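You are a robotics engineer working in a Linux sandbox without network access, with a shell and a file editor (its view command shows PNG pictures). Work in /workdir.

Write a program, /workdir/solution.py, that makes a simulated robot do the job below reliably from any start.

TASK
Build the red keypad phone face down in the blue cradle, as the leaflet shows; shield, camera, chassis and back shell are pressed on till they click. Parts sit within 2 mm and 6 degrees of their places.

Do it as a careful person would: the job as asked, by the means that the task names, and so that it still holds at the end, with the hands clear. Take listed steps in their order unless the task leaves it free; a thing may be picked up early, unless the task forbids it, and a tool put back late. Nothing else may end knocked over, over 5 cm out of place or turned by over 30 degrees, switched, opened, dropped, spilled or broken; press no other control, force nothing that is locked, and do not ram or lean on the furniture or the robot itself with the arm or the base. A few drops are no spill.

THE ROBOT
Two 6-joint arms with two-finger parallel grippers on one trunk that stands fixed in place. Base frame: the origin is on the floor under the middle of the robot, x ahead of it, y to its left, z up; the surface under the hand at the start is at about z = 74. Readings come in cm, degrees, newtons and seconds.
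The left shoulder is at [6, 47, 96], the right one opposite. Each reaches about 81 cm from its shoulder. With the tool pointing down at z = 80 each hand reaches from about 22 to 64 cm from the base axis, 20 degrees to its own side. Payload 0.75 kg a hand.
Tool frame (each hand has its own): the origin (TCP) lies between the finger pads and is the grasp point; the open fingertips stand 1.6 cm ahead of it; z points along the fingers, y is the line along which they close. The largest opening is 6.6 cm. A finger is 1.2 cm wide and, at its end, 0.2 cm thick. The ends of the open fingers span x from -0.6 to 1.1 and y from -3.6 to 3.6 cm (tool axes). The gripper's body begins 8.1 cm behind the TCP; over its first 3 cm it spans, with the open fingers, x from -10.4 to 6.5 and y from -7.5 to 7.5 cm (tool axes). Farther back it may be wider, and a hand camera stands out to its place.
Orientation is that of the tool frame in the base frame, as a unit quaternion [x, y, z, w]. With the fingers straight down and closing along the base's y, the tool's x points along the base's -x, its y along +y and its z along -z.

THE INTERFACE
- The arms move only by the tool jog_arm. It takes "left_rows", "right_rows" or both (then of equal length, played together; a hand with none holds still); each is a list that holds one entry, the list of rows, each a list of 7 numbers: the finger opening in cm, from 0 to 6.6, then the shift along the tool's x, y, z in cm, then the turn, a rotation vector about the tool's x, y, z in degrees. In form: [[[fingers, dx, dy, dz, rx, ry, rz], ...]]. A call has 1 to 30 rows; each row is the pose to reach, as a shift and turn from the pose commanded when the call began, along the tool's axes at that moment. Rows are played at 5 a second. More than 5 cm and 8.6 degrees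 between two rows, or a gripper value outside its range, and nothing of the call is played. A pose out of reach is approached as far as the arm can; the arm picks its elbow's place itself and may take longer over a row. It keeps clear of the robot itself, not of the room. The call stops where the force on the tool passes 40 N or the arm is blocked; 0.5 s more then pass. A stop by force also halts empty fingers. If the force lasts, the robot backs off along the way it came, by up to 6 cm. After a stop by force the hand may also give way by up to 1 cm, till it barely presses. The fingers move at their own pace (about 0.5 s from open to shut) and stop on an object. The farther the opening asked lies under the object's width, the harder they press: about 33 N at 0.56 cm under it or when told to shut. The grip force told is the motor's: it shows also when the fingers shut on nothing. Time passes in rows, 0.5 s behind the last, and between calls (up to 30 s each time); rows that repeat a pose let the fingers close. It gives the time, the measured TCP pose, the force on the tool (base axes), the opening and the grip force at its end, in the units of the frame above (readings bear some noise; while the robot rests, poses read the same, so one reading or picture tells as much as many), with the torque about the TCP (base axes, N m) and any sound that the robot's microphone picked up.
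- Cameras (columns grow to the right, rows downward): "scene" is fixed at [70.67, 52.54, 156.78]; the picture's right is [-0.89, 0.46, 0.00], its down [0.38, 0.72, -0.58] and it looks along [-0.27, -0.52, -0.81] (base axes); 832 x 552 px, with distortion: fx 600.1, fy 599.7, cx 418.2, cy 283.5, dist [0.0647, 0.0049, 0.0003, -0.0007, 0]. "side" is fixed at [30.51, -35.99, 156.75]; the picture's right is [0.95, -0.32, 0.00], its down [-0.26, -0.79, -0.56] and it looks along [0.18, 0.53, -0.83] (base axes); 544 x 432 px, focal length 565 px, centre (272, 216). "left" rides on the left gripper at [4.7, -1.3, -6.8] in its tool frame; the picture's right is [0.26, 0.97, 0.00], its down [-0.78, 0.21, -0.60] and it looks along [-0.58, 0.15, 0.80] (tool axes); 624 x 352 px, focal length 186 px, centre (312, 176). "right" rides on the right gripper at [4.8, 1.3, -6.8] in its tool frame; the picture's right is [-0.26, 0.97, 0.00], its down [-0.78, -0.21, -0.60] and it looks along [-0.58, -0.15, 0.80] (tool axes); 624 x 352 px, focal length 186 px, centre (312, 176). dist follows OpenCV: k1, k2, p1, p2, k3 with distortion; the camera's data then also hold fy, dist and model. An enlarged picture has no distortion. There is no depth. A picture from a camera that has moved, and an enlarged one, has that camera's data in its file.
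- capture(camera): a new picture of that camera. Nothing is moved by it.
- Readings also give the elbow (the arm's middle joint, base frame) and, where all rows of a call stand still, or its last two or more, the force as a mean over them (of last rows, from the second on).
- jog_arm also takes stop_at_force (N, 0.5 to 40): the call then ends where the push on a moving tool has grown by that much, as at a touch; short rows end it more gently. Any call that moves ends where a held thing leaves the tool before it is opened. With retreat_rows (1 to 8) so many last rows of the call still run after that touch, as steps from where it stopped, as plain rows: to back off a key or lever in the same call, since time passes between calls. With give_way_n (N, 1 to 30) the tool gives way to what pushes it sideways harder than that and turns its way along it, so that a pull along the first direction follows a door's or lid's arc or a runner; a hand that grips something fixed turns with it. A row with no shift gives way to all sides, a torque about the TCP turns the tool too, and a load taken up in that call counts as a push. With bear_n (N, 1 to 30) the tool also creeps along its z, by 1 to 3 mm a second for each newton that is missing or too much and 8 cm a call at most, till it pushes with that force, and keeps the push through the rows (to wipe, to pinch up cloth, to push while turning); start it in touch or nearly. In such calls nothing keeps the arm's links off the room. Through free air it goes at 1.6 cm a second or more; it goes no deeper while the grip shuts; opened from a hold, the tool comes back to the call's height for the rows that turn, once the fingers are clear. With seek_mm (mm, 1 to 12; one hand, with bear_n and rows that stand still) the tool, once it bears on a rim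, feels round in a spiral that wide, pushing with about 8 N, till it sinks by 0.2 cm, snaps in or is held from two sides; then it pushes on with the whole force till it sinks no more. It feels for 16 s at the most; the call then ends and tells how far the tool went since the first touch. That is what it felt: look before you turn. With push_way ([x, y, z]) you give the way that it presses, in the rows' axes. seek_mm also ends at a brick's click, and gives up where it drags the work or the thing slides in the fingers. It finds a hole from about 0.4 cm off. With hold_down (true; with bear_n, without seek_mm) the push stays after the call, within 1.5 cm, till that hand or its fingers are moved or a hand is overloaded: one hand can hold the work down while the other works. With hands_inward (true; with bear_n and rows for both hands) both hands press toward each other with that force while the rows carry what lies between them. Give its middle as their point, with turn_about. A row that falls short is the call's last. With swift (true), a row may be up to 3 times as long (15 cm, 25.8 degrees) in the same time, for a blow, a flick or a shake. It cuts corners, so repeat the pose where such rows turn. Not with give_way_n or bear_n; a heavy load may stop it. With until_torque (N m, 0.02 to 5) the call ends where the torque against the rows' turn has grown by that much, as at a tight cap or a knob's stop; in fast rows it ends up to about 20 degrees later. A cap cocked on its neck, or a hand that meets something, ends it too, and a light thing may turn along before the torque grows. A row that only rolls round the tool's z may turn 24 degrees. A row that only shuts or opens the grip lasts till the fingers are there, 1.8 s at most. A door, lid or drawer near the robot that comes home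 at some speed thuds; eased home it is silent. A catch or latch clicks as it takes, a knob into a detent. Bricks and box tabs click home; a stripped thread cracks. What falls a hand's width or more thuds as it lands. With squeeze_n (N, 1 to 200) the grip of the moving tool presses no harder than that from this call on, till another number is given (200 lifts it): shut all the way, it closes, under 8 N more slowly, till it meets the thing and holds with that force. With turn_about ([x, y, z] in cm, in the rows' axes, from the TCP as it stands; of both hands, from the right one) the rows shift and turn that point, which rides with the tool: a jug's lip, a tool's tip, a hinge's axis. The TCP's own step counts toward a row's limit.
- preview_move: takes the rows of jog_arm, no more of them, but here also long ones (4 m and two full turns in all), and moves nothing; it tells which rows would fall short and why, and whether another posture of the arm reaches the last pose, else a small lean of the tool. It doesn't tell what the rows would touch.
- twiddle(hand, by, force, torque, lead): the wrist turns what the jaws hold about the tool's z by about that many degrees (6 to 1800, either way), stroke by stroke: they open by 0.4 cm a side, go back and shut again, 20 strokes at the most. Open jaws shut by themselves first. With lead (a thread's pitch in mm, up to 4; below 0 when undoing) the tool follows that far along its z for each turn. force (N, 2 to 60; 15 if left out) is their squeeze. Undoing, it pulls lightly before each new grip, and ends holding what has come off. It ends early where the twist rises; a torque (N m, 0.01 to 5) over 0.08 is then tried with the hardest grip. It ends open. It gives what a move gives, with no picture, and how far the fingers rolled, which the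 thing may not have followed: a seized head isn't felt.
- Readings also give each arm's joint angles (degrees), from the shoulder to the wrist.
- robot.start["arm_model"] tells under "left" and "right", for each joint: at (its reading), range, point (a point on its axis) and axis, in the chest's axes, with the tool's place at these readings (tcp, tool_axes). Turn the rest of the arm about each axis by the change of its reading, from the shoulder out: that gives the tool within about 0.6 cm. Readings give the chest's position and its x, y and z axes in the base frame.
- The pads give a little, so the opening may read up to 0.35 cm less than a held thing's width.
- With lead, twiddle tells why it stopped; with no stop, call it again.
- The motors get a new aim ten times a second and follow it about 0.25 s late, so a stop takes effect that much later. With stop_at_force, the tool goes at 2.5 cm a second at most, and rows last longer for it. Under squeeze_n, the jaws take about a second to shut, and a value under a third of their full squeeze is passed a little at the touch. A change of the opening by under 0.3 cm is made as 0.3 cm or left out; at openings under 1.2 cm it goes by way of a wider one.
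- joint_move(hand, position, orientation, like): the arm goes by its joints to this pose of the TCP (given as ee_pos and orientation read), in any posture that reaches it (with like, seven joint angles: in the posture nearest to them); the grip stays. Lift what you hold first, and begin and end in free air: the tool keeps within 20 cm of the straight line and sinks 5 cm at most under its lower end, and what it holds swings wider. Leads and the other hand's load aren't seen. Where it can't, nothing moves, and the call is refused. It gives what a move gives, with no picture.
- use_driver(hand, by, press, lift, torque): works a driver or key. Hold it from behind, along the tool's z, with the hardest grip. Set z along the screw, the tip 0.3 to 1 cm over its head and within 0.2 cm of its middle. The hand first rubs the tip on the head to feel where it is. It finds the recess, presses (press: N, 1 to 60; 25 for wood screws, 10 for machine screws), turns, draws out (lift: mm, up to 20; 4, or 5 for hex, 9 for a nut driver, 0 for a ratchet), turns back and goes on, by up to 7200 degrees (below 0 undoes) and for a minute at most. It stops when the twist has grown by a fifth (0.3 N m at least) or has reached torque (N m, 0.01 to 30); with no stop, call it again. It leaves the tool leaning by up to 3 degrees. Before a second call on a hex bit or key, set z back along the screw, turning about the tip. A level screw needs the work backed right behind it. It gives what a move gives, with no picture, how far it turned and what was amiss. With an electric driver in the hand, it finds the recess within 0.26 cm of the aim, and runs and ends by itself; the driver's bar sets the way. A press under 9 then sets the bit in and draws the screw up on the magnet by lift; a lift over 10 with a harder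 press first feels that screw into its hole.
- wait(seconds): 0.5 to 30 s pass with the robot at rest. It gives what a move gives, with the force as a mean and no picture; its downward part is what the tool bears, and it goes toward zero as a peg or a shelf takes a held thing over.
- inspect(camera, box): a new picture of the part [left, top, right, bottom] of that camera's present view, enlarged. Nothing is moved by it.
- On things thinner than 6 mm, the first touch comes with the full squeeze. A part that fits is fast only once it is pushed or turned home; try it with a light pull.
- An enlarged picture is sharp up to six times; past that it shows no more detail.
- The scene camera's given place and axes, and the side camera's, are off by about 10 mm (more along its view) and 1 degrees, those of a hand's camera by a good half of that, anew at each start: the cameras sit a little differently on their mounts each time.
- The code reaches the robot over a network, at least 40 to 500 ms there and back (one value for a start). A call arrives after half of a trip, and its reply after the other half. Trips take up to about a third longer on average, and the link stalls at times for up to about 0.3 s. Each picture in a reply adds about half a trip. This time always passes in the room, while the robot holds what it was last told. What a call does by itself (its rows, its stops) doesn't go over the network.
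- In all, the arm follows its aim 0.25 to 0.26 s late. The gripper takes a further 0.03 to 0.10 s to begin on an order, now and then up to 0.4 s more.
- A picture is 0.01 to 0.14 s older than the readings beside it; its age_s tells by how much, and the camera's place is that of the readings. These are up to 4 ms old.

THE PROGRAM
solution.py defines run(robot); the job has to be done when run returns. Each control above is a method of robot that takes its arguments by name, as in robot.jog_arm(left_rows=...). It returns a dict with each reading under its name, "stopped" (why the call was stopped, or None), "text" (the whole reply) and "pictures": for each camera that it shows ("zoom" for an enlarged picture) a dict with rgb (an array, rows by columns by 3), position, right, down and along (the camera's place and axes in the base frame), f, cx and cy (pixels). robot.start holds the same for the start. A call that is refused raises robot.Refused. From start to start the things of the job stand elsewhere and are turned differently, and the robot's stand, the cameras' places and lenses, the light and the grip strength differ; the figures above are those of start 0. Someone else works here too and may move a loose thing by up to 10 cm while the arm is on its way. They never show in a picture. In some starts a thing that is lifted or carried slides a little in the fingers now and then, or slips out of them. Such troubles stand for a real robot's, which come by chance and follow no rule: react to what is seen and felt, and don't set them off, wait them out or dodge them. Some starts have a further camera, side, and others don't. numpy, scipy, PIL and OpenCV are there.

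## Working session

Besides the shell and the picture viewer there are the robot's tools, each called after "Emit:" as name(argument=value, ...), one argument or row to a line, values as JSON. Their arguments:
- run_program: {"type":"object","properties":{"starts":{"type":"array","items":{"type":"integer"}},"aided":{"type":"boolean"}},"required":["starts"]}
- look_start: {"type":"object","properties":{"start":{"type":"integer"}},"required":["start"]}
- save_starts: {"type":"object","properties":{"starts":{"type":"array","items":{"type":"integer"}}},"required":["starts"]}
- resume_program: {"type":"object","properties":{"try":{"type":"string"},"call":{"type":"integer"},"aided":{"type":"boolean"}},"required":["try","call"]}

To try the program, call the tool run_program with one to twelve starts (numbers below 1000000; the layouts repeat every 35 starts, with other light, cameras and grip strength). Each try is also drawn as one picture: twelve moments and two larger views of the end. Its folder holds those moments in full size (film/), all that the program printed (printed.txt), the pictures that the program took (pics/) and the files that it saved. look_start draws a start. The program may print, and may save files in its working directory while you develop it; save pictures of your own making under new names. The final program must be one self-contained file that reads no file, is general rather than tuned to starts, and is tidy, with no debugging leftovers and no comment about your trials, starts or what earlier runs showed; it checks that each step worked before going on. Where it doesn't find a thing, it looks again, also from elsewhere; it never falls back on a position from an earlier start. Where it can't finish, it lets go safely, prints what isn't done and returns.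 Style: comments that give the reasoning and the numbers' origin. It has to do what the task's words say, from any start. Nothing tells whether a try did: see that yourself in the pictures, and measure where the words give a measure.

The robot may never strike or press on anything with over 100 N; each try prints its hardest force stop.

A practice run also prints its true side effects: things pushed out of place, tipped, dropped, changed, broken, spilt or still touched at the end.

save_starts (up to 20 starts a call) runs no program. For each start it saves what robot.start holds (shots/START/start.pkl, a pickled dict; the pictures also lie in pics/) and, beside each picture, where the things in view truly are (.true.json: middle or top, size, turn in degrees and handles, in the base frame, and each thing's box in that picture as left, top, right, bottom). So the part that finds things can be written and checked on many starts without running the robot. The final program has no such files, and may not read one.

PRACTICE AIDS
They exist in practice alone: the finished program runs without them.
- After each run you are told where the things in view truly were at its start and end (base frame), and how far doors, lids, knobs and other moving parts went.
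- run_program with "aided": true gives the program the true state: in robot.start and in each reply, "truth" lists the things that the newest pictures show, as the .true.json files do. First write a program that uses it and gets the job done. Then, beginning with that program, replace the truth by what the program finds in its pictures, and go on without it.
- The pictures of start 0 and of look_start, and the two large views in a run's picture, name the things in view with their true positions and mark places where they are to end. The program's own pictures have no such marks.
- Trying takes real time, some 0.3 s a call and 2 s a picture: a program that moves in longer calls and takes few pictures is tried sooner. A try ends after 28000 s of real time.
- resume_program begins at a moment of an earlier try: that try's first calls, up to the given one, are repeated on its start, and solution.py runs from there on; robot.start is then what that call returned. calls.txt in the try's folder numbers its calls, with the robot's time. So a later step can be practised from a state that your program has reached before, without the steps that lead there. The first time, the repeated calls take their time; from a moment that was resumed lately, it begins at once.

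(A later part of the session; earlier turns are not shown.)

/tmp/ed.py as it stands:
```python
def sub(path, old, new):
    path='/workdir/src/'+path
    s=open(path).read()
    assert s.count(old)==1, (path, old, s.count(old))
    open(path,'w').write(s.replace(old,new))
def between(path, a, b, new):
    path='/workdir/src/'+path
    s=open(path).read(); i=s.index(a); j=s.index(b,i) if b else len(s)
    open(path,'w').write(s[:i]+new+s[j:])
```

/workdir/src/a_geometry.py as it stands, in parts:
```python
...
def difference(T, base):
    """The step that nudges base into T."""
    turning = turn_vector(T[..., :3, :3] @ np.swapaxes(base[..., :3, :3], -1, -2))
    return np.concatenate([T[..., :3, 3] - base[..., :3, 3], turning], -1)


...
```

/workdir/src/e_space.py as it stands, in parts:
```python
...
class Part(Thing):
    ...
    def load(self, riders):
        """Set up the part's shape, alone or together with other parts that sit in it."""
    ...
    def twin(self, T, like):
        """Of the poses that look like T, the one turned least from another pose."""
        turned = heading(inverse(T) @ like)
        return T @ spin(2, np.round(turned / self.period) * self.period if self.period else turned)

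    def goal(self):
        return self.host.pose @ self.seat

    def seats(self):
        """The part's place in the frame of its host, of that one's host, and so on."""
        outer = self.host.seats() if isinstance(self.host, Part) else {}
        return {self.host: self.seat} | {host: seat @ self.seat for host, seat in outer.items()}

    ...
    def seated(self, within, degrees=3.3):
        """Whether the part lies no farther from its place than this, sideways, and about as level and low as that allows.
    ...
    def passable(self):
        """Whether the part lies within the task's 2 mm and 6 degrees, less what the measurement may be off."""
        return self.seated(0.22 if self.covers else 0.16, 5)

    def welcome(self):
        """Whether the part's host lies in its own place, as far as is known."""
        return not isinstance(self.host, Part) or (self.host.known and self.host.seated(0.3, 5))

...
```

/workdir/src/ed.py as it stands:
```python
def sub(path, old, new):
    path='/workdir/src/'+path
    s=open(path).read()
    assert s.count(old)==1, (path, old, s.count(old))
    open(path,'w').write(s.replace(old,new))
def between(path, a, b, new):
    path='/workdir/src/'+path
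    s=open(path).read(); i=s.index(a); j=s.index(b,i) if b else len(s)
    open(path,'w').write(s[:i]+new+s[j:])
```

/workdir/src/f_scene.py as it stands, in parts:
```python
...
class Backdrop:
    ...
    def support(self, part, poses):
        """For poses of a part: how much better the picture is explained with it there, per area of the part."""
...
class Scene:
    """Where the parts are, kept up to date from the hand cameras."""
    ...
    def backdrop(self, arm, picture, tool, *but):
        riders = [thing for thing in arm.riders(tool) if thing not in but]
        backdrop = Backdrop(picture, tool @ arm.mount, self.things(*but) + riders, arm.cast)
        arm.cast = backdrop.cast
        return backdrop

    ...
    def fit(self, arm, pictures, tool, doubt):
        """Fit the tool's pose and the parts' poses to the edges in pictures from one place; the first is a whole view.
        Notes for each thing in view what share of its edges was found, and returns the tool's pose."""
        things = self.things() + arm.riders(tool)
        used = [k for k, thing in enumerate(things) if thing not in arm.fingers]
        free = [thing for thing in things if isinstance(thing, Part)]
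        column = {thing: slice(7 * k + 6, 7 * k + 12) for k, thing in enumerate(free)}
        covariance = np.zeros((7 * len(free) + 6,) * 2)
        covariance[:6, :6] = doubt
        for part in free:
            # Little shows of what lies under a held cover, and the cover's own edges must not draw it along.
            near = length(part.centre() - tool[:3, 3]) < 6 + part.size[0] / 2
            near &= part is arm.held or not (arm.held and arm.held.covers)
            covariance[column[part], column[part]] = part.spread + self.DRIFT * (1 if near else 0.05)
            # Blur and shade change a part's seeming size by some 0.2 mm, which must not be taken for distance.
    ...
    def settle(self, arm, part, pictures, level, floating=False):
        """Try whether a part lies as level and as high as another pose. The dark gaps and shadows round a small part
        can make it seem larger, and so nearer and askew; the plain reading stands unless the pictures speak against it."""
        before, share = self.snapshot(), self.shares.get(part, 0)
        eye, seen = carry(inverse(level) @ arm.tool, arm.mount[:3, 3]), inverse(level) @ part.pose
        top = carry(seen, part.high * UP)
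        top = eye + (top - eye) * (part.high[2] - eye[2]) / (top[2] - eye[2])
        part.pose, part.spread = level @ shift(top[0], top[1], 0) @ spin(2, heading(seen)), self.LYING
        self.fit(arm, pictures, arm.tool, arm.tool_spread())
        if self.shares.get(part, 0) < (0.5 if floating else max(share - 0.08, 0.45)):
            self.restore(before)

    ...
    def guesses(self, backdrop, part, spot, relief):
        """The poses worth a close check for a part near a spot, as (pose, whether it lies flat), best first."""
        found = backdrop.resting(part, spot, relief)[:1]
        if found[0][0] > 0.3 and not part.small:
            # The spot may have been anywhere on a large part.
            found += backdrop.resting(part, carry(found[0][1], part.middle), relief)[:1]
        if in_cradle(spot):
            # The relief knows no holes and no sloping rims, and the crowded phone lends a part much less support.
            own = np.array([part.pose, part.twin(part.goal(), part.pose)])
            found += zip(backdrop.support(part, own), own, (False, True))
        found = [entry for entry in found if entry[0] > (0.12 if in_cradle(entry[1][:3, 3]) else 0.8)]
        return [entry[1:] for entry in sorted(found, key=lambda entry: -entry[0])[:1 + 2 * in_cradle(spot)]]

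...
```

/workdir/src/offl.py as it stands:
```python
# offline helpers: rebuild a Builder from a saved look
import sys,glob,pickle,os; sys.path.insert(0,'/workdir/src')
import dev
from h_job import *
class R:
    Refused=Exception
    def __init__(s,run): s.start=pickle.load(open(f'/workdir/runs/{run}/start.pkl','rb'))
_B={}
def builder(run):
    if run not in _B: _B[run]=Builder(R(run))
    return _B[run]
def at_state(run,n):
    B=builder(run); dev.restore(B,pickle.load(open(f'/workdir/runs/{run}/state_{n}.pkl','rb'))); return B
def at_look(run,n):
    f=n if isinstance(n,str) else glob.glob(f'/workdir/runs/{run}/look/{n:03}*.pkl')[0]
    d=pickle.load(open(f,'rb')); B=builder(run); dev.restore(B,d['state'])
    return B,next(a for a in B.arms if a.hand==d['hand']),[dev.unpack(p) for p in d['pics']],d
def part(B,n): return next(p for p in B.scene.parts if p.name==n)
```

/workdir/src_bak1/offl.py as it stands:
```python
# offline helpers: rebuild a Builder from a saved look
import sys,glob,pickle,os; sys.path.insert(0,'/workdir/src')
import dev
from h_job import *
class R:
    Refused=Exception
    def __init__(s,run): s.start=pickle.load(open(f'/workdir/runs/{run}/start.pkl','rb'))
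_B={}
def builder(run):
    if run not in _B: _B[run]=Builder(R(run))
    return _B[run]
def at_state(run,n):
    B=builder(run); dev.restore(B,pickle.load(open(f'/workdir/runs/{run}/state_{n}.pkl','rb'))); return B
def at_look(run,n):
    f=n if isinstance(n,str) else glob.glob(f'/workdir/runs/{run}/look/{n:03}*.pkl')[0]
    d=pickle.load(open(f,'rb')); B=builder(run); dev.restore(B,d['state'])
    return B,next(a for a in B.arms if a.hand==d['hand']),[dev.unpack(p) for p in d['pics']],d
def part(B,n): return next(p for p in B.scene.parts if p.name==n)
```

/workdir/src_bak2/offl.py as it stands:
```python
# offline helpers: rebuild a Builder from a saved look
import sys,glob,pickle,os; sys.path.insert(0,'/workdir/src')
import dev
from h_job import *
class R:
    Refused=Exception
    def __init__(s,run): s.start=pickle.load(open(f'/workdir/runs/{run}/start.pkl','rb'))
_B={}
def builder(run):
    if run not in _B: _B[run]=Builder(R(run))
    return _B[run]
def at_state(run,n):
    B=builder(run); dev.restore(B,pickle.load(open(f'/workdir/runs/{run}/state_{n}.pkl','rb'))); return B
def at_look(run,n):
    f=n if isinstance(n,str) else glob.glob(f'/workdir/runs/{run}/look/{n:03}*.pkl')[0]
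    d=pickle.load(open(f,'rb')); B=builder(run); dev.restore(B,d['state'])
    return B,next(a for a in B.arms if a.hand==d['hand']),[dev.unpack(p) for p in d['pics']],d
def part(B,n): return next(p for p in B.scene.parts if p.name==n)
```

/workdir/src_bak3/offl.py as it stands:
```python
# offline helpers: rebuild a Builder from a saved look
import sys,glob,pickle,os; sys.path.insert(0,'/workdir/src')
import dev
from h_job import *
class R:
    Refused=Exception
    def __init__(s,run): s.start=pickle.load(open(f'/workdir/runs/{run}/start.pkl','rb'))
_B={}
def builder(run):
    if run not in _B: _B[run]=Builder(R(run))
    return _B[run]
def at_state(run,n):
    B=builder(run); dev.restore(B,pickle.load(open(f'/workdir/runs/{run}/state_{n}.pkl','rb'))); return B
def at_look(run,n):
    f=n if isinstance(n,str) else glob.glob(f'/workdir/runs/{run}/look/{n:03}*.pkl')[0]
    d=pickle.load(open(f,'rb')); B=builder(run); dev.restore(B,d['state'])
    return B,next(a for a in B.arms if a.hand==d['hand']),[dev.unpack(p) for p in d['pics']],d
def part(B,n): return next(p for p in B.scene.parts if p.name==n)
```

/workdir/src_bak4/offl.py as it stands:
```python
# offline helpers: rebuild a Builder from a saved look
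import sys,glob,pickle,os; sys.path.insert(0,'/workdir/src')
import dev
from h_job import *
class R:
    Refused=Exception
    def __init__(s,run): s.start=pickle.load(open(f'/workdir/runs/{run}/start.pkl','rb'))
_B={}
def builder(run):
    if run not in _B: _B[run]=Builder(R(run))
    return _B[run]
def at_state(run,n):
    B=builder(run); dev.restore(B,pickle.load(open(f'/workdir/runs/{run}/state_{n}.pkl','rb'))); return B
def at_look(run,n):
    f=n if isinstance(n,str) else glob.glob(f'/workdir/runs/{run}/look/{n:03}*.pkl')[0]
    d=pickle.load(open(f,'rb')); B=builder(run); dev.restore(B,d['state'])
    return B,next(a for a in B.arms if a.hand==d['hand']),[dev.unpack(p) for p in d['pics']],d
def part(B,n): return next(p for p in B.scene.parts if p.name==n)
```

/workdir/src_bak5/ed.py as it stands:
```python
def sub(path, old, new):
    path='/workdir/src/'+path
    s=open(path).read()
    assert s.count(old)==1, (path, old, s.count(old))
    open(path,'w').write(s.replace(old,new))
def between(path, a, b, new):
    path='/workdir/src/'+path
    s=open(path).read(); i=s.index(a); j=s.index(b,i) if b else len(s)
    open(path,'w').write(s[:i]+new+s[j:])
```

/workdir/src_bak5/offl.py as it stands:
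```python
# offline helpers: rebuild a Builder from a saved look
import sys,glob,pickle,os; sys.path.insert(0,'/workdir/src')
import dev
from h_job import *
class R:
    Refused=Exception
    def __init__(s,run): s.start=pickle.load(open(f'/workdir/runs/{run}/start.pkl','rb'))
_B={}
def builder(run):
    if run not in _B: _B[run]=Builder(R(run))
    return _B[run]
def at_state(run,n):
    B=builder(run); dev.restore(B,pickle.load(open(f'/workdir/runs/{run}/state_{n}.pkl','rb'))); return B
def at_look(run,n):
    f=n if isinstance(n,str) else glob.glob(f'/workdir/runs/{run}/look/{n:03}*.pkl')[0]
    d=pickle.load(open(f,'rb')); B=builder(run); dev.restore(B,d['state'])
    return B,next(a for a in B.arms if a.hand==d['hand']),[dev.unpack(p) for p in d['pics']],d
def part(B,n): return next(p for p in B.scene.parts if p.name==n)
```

```bash
cd /workdir; cat > /tmp/hb.py <<'EOF'
import sys; sys.path.insert(0,'/workdir/src')
from offl import *
S=Scene(); P={p.name:p for p in S.parts}
d='/workdir/runs/'+sys.argv[1]; last=None
for f in sorted(glob.glob(d+'/look/*[0-9].pkl')):
    st=pickle.load(open(f,'rb'))['state']
    for p,s in zip(S.parts,st['parts']): p.pose=s[0]
    k=len(st['fitted'])
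    row=np.hstack([difference(P[n].pose,P[n].seats()[S.bench])[[0,1,5]] if n in st['fitted'] else np.zeros(3) for n in('housing','board','chassis')])
    if last is None or np.abs((row-last)*np.tile([1,1,.1],3)).max()>0.05: print(f[-7:-4],S.parts[min(k,13)].name,row); last=row
EOF
./py /tmp/hb.py 036_start62; ./py /tmp/hb.py 036_start55
```

```text
001 housing [0. 0. 0. 0. 0. 0. 0. 0. 0.]
105 keypad [-0.04  0.06  0.19  0.    0.    0.    0.    0.    0.  ]
120 earpiece [ 0.02  0.04 -0.05  0.    0.    0.    0.    0.    0.  ]
137 microphone [-0.05  0.04  0.12  0.    0.    0.    0.    0.    0.  ]
164 shield [ 0.    0.02 -0.08 -0.01 -0.02  0.07  0.    0.    0.  ]
167 shield [-0.04 -0.03  0.03 -0.07 -0.07  0.02  0.    0.    0.  ]
177 camera [-0.01 -0.05 -0.08 -0.18 -0.04 -1.03  0.    0.    0.  ]
181 camera [-0.03 -0.03 -0.03 -0.22 -0.07 -1.64  0.    0.    0.  ]
182 camera [ 0.   -0.01  0.19 -0.29 -0.1  -0.34  0.    0.    0.  ]
183 camera [ 0.01  0.    0.29 -0.35 -0.18 -0.47  0.    0.    0.  ]
197 camera [ 0.02  0.    0.4  -0.32 -0.28 -0.98  0.    0.    0.  ]
199 camera [ 0.02  0.01  0.28 -0.35 -0.32 -0.34  0.    0.    0.  ]
209 camera [ 0.01  0.01  0.24 -0.38 -0.37  0.34  0.    0.    0.  ]
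214 camera [ 0.02  0.02  0.36 -0.43 -0.56  1.64  0.    0.    0.  ]
216 buzzer [ 0.02 -0.02  0.36 -0.43 -0.63  2.16  0.    0.    0.  ]
223 buzzer [ 0.01 -0.04  0.23 -0.36 -0.62  3.52  0.    0.    0.  ]
224 chassis [ 0.02 -0.01 -0.17 -0.3  -0.61  3.69  0.    0.    0.  ]
233 chassis [-0.   -0.   -0.71 -0.29 -0.58  3.72  0.    0.    0.  ]
235 chassis [ 0.02  0.02 -0.23 -0.33 -0.48  4.08  0.    0.    0.  ]
236 chassis [ 0.02  0.02 -0.24 -0.17  0.19 -0.38  0.    0.    0.  ]
237 chassis [ 0.02  0.02 -0.24 -0.27  0.19 -0.31  0.    0.    0.  ]
238 chassis [ 0.02  0.01 -0.14 -0.14  0.12 -0.23  0.    0.    0.  ]
239 chassis [ 0.02  0.01 -0.14  0.02  0.01 -0.32  0.    0.    0.  ]
240 chassis [-0.01  0.03 -0.07 -0.06  0.04 -0.33  0.    0.    0.  ]
263 loudspeaker [ 0.01  0.02 -0.03 -0.03  0.06 -0.22 -0.04  0.04 -0.51]
271 lamp [ 0.14 -0.01 -0.41 -0.03  0.06 -0.22 -0.03  0.03 -0.34]
274 lamp [ 0.16 -0.07 -0.59 -0.03  0.06 -0.22 -0.02 -0.   -0.74]
293 shell [ 0.09 -0.03 -0.01 -0.03  0.06 -0.22 -0.03  0.01 -0.47]
301 shell [ 0.08 -0.04  0.13 -0.03  0.06 -0.22 -0.03  0.06 -0.41]
303 shell [ 0.1   0.16 -0.18 -0.03  0.06 -0.22 -0.03  0.11 -0.83]
001 housing [0. 0. 0. 0. 0. 0. 0. 0. 0.]
162 display [-0.02 -0.05  0.02  0.    0.    0.    0.    0.    0.  ]
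196 earpiece [ 0.02 -0.11  0.15  0.    0.    0.    0.    0.    0.  ]
204 earpiece [ 0.02 -0.06  0.42  0.    0.    0.    0.    0.    0.  ]
206 earpiece [ 0.03 -0.05 -0.12  0.    0.    0.    0.    0.    0.  ]
225 microphone [ 0.01 -0.   -0.23  0.    0.    0.    0.    0.    0.  ]
248 board [-0.04 -0.02  0.04  0.    0.    0.    0.    0.    0.  ]
252 board [ 0.01 -0.02 -0.01  0.    0.    0.    0.    0.    0.  ]
266 board [ 0.02  0.03 -0.13  0.    0.    0.    0.    0.    0.  ]
268 board [ 0.09  0.02 -0.05  0.    0.    0.    0.    0.    0.  ]
271 board [ 0.09 -0.03 -0.09  0.    0.    0.    0.    0.    0.  ]
282 board [0.1  0.03 0.02 0.   0.   0.   0.   0.   0.  ]
291 board [ 0.11 -0.02 -0.15  0.    0.    0.    0.    0.    0.  ]
301 board [ 0.03  0.03 -0.03  0.    0.    0.    0.    0.    0.  ]
302 board [-0.02  0.04  0.04  0.    0.    0.    0.    0.    0.  ]
322 shield [ 0.02  0.03 -0.1   0.06  0.03  0.3   0.    0.    0.  ]
353 camera [ 0.05 -0.03 -0.45  0.05 -0.02 -0.04  0.    0.    0.  ]
356 camera [ 0.03 -0.06 -0.24  0.03 -0.1  -0.18  0.    0.    0.  ]
357 camera [-0.   -0.07  0.1  -0.07 -0.1   0.02  0.    0.    0.  ]
362 camera [-0.07 -0.06  0.07 -0.13 -0.08 -0.12  0.    0.    0.  ]
371 camera [-0.02 -0.04  0.   -0.05 -0.09  0.07  0.    0.    0.  ]
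380 buzzer [-0.04 -0.04 -0.   -0.1  -0.05 -0.35  0.    0.    0.  ]
387 chassis [-0.1  -0.04 -0.09 -0.12 -0.06 -0.33  0.    0.    0.  ]
393 chassis [-0.05 -0.03 -0.02 -0.09 -0.05 -0.27  0.    0.    0.  ]
449 shell [-0.21  0.09 -0.46 -0.09 -0.04 -0.28  0.02 -0.02  0.04]
451 shell [-0.21  0.15 -0.27 -0.09 -0.04 -0.28  0.02 -0.02  0.03]
```

```bash
cd /workdir; ./py - <<'EOF'
from ed import *
sub('e_space.py','''        return self.seated(0.22 if self.covers else 0.16, 5)''','''        return self.seated(0.22 if self.clicks else 0.16, 5)''')
sub('e_space.py','''self.host.seated(0.3, 5))''','''self.host.seated(0.25, 5))''')
sub('f_scene.py','''        free = [thing for thing in things if isinstance(thing, Part)]
''','''        # What lies under a cover that has clicked shows too little of itself to be followed.
        free = [thing for thing in things if isinstance(thing, Part)]
        free = free[max((k for k, part in enumerate(free) if part.fitted and part.clicks and part.covers), default=0):]
''')
sub('f_scene.py','''max(share - 0.08, 0.45)):''','''max(share - (0.02 if part.covers else 0.08), 0.45)):''')
sub('f_scene.py','''            own = np.array([part.pose, part.twin(part.goal(), part.pose)])
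            found += zip(backdrop.support(part, own), own, (False, True))
''','''            # Glare can take all of it, but a large part's edges still tell.
            own = np.array([part.pose, part.twin(part.goal(), part.pose)])
            found += zip(backdrop.support(part, own) + part.covers, own, (False, True))
''')
EOF
grep -n "=====\|PICK" runs/037_start42/log.txt | tail -22 | cut -c1-100; ls runs/037_start42/state*; ls runs/038_start73/state*
```

```text
819:[724 803] ===== camera
820:[724 803]  PICK camera (0.54 -26.09 0.42 h14.9 t0.1) right lean16 camlowFalse room18.3 tip [0.  
860:[761 850]  PICK camera (-2.05 -10.63 0.40 h-61.2 t0.1) left lean32 camlowFalse room1.5 tip [ 0.0
878:[772 876]  PICK camera (-4.57 -18.33 0.40 h-60.7 t0.1) right lean0 camlowTrue room7.0 tip [0.   
915:[809 933]  PICK camera (-3.38 -9.62 0.40 h71.1 t0.0) left lean40 camlowFalse room3.7 tip [-0.   
974:[867 1022] ===== buzzer
975:[867 1022]  PICK buzzer (-7.60 -10.34 0.42 h0.3 t0.3) right lean12 camlowFalse room24.6 tip [0.0
1032:[923 1084] ===== chassis
1033:[923 1084]  PICK chassis (6.52 19.02 1.09 h-0.0 t0.2) left lean24 camlowFalse room19.2 tip [-0.
1101:[989 1165] ===== loudspeaker
1102:[989 1165]  PICK loudspeaker (6.15 25.60 0.42 h0.0 t0.3) left lean8 camlowFalse room19.2 tip [ 
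1146:[1034 1226] ===== lamp
1147:[1034 1226]  PICK lamp (-6.02 16.03 1.12 h-0.1 t0.2) left lean24 camlowFalse room13.5 tip [ 0.1
1162:[1050 1245]  PICK lamp (-6.02 16.03 1.12 h-0.2 t0.3) left lean24 camlowFalse room26.3 tip [-0.0
1177:[1060 1263]  PICK lamp (-3.85 15.76 0.94 h65.1 t179.9) left lean40 camlowFalse room21.5 tip [-0
1219:[1100 1324]  PICK lamp (-6.98 23.08 1.00 h109.6 t89.9) left lean32 camlowFalse room10.6 tip [-0
1272:[1146 1386]  PICK lamp (-3.43 23.38 0.40 h-143.3 t0.0) left lean20 camlowFalse room17.3 tip [-0
1320:[1195 1450] ===== battery
1321:[1195 1450]  PICK battery (-6.81 -24.27 1.14 h-4.9 t0.1) right lean32 camlowFalse room12.4 tip 
1510:[1372 1626] ===== loudspeaker
1520:[1375 1631] ===== shell
1521:[1375 1631]  PICK shell (6.50 -19.03 1.07 h0.2 t0.1) right lean28 camlowFalse room17.2 tip [-5.
runs/037_start42/state_1034.pkl
runs/037_start42/state_1050.pkl
runs/037_start42/state_1060.pkl
runs/037_start42/state_1100.pkl
runs/037_start42/state_1146.pkl
runs/037_start42/state_1195.pkl
runs/037_start42/state_132.pkl
runs/037_start42/state_1372.pkl
runs/037_start42/state_1375.pkl
runs/037_start42/state_1418.pkl
runs/037_start42/state_1437.pkl
runs/037_start42/state_156.pkl
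runs/037_start42/state_299.pkl
runs/037_start42/state_335.pkl
runs/037_start42/state_351.pkl
runs/037_start42/state_426.pkl
runs/037_start42/state_494.pkl
runs/037_start42/state_536.pkl
runs/037_start42/state_554.pkl
runs/037_start42/state_611.pkl
runs/037_start42/state_663.pkl
runs/037_start42/state_708.pkl
runs/037_start42/state_724.pkl
runs/037_start42/state_761.pkl
runs/037_start42/state_772.pkl
runs/037_start42/state_809.pkl
runs/037_start42/state_83.pkl
runs/037_start42/state_852.pkl
runs/037_start42/state_867.pkl
runs/037_start42/state_923.pkl
runs/037_start42/state_973.pkl
runs/037_start42/state_989.pkl
runs/038_start73/state_1004.pkl
runs/038_start73/state_1012.pkl
runs/038_start73/state_1054.pkl
runs/038_start73/state_1104.pkl
runs/038_start73/state_1163.pkl
runs/038_start73/state_1167.pkl
runs/038_start73/state_1240.pkl
runs/038_start73/state_1243.pkl
runs/038_start73/state_1317.pkl
runs/038_start73/state_1323.pkl
runs/038_start73/state_1330.pkl
runs/038_start73/state_1333.pkl
runs/038_start73/state_1350.pkl
runs/038_start73/state_1368.pkl
runs/038_start73/state_1437.pkl
runs/038_start73/state_1440.pkl
runs/038_start73/state_1513.pkl
runs/038_start73/state_1517.pkl
runs/038_start73/state_1521.pkl
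runs/038_start73/state_1524.pkl
runs/038_start73/state_1623.pkl
runs/038_start73/state_1685.pkl
runs/038_start73/state_1702.pkl
runs/038_start73/state_1745.pkl
runs/038_start73/state_978.pkl
```

```bash
cd /workdir && wc -l src/[a-h]_*.py && cat mk.py
```

```text
   212 src/a_geometry.py
   186 src/b_models.py
   172 src/c_vision.py
   312 src/d_arm.py
   173 src/e_space.py
   386 src/f_scene.py
   257 src/g_plan.py
   401 src/h_job.py
  2099 total
# usage: mk.py  -> dev stub, whole job;  mk.py part,part,... [state.pkl]  -> dev stub that fits these parts only
import sys,os
if len(sys.argv)==1:
    body='''    try: B.build()
    except dev.Trouble as t: print('TROUBLE',t); dev.log('TROUBLE',t)
    B.insist(B.finish)'''; r=None
else:
    names=sys.argv[1].split(','); r=os.path.abspath(sys.argv[2]) if len(sys.argv)>2 else None
    body=f'''    if {r is None}: B.survey()
    for p in B.scene.parts:
        if p.name in {names}: B.fit(p); p.fitted=True
    B.insist(B.finish)'''
open('/workdir/solution.py','w').write(f'''import sys; sys.path.insert(0,'/workdir/src')
import dev
def script(B):
{body}
def run(robot): dev.main(robot,script,{r!r})
''')
```

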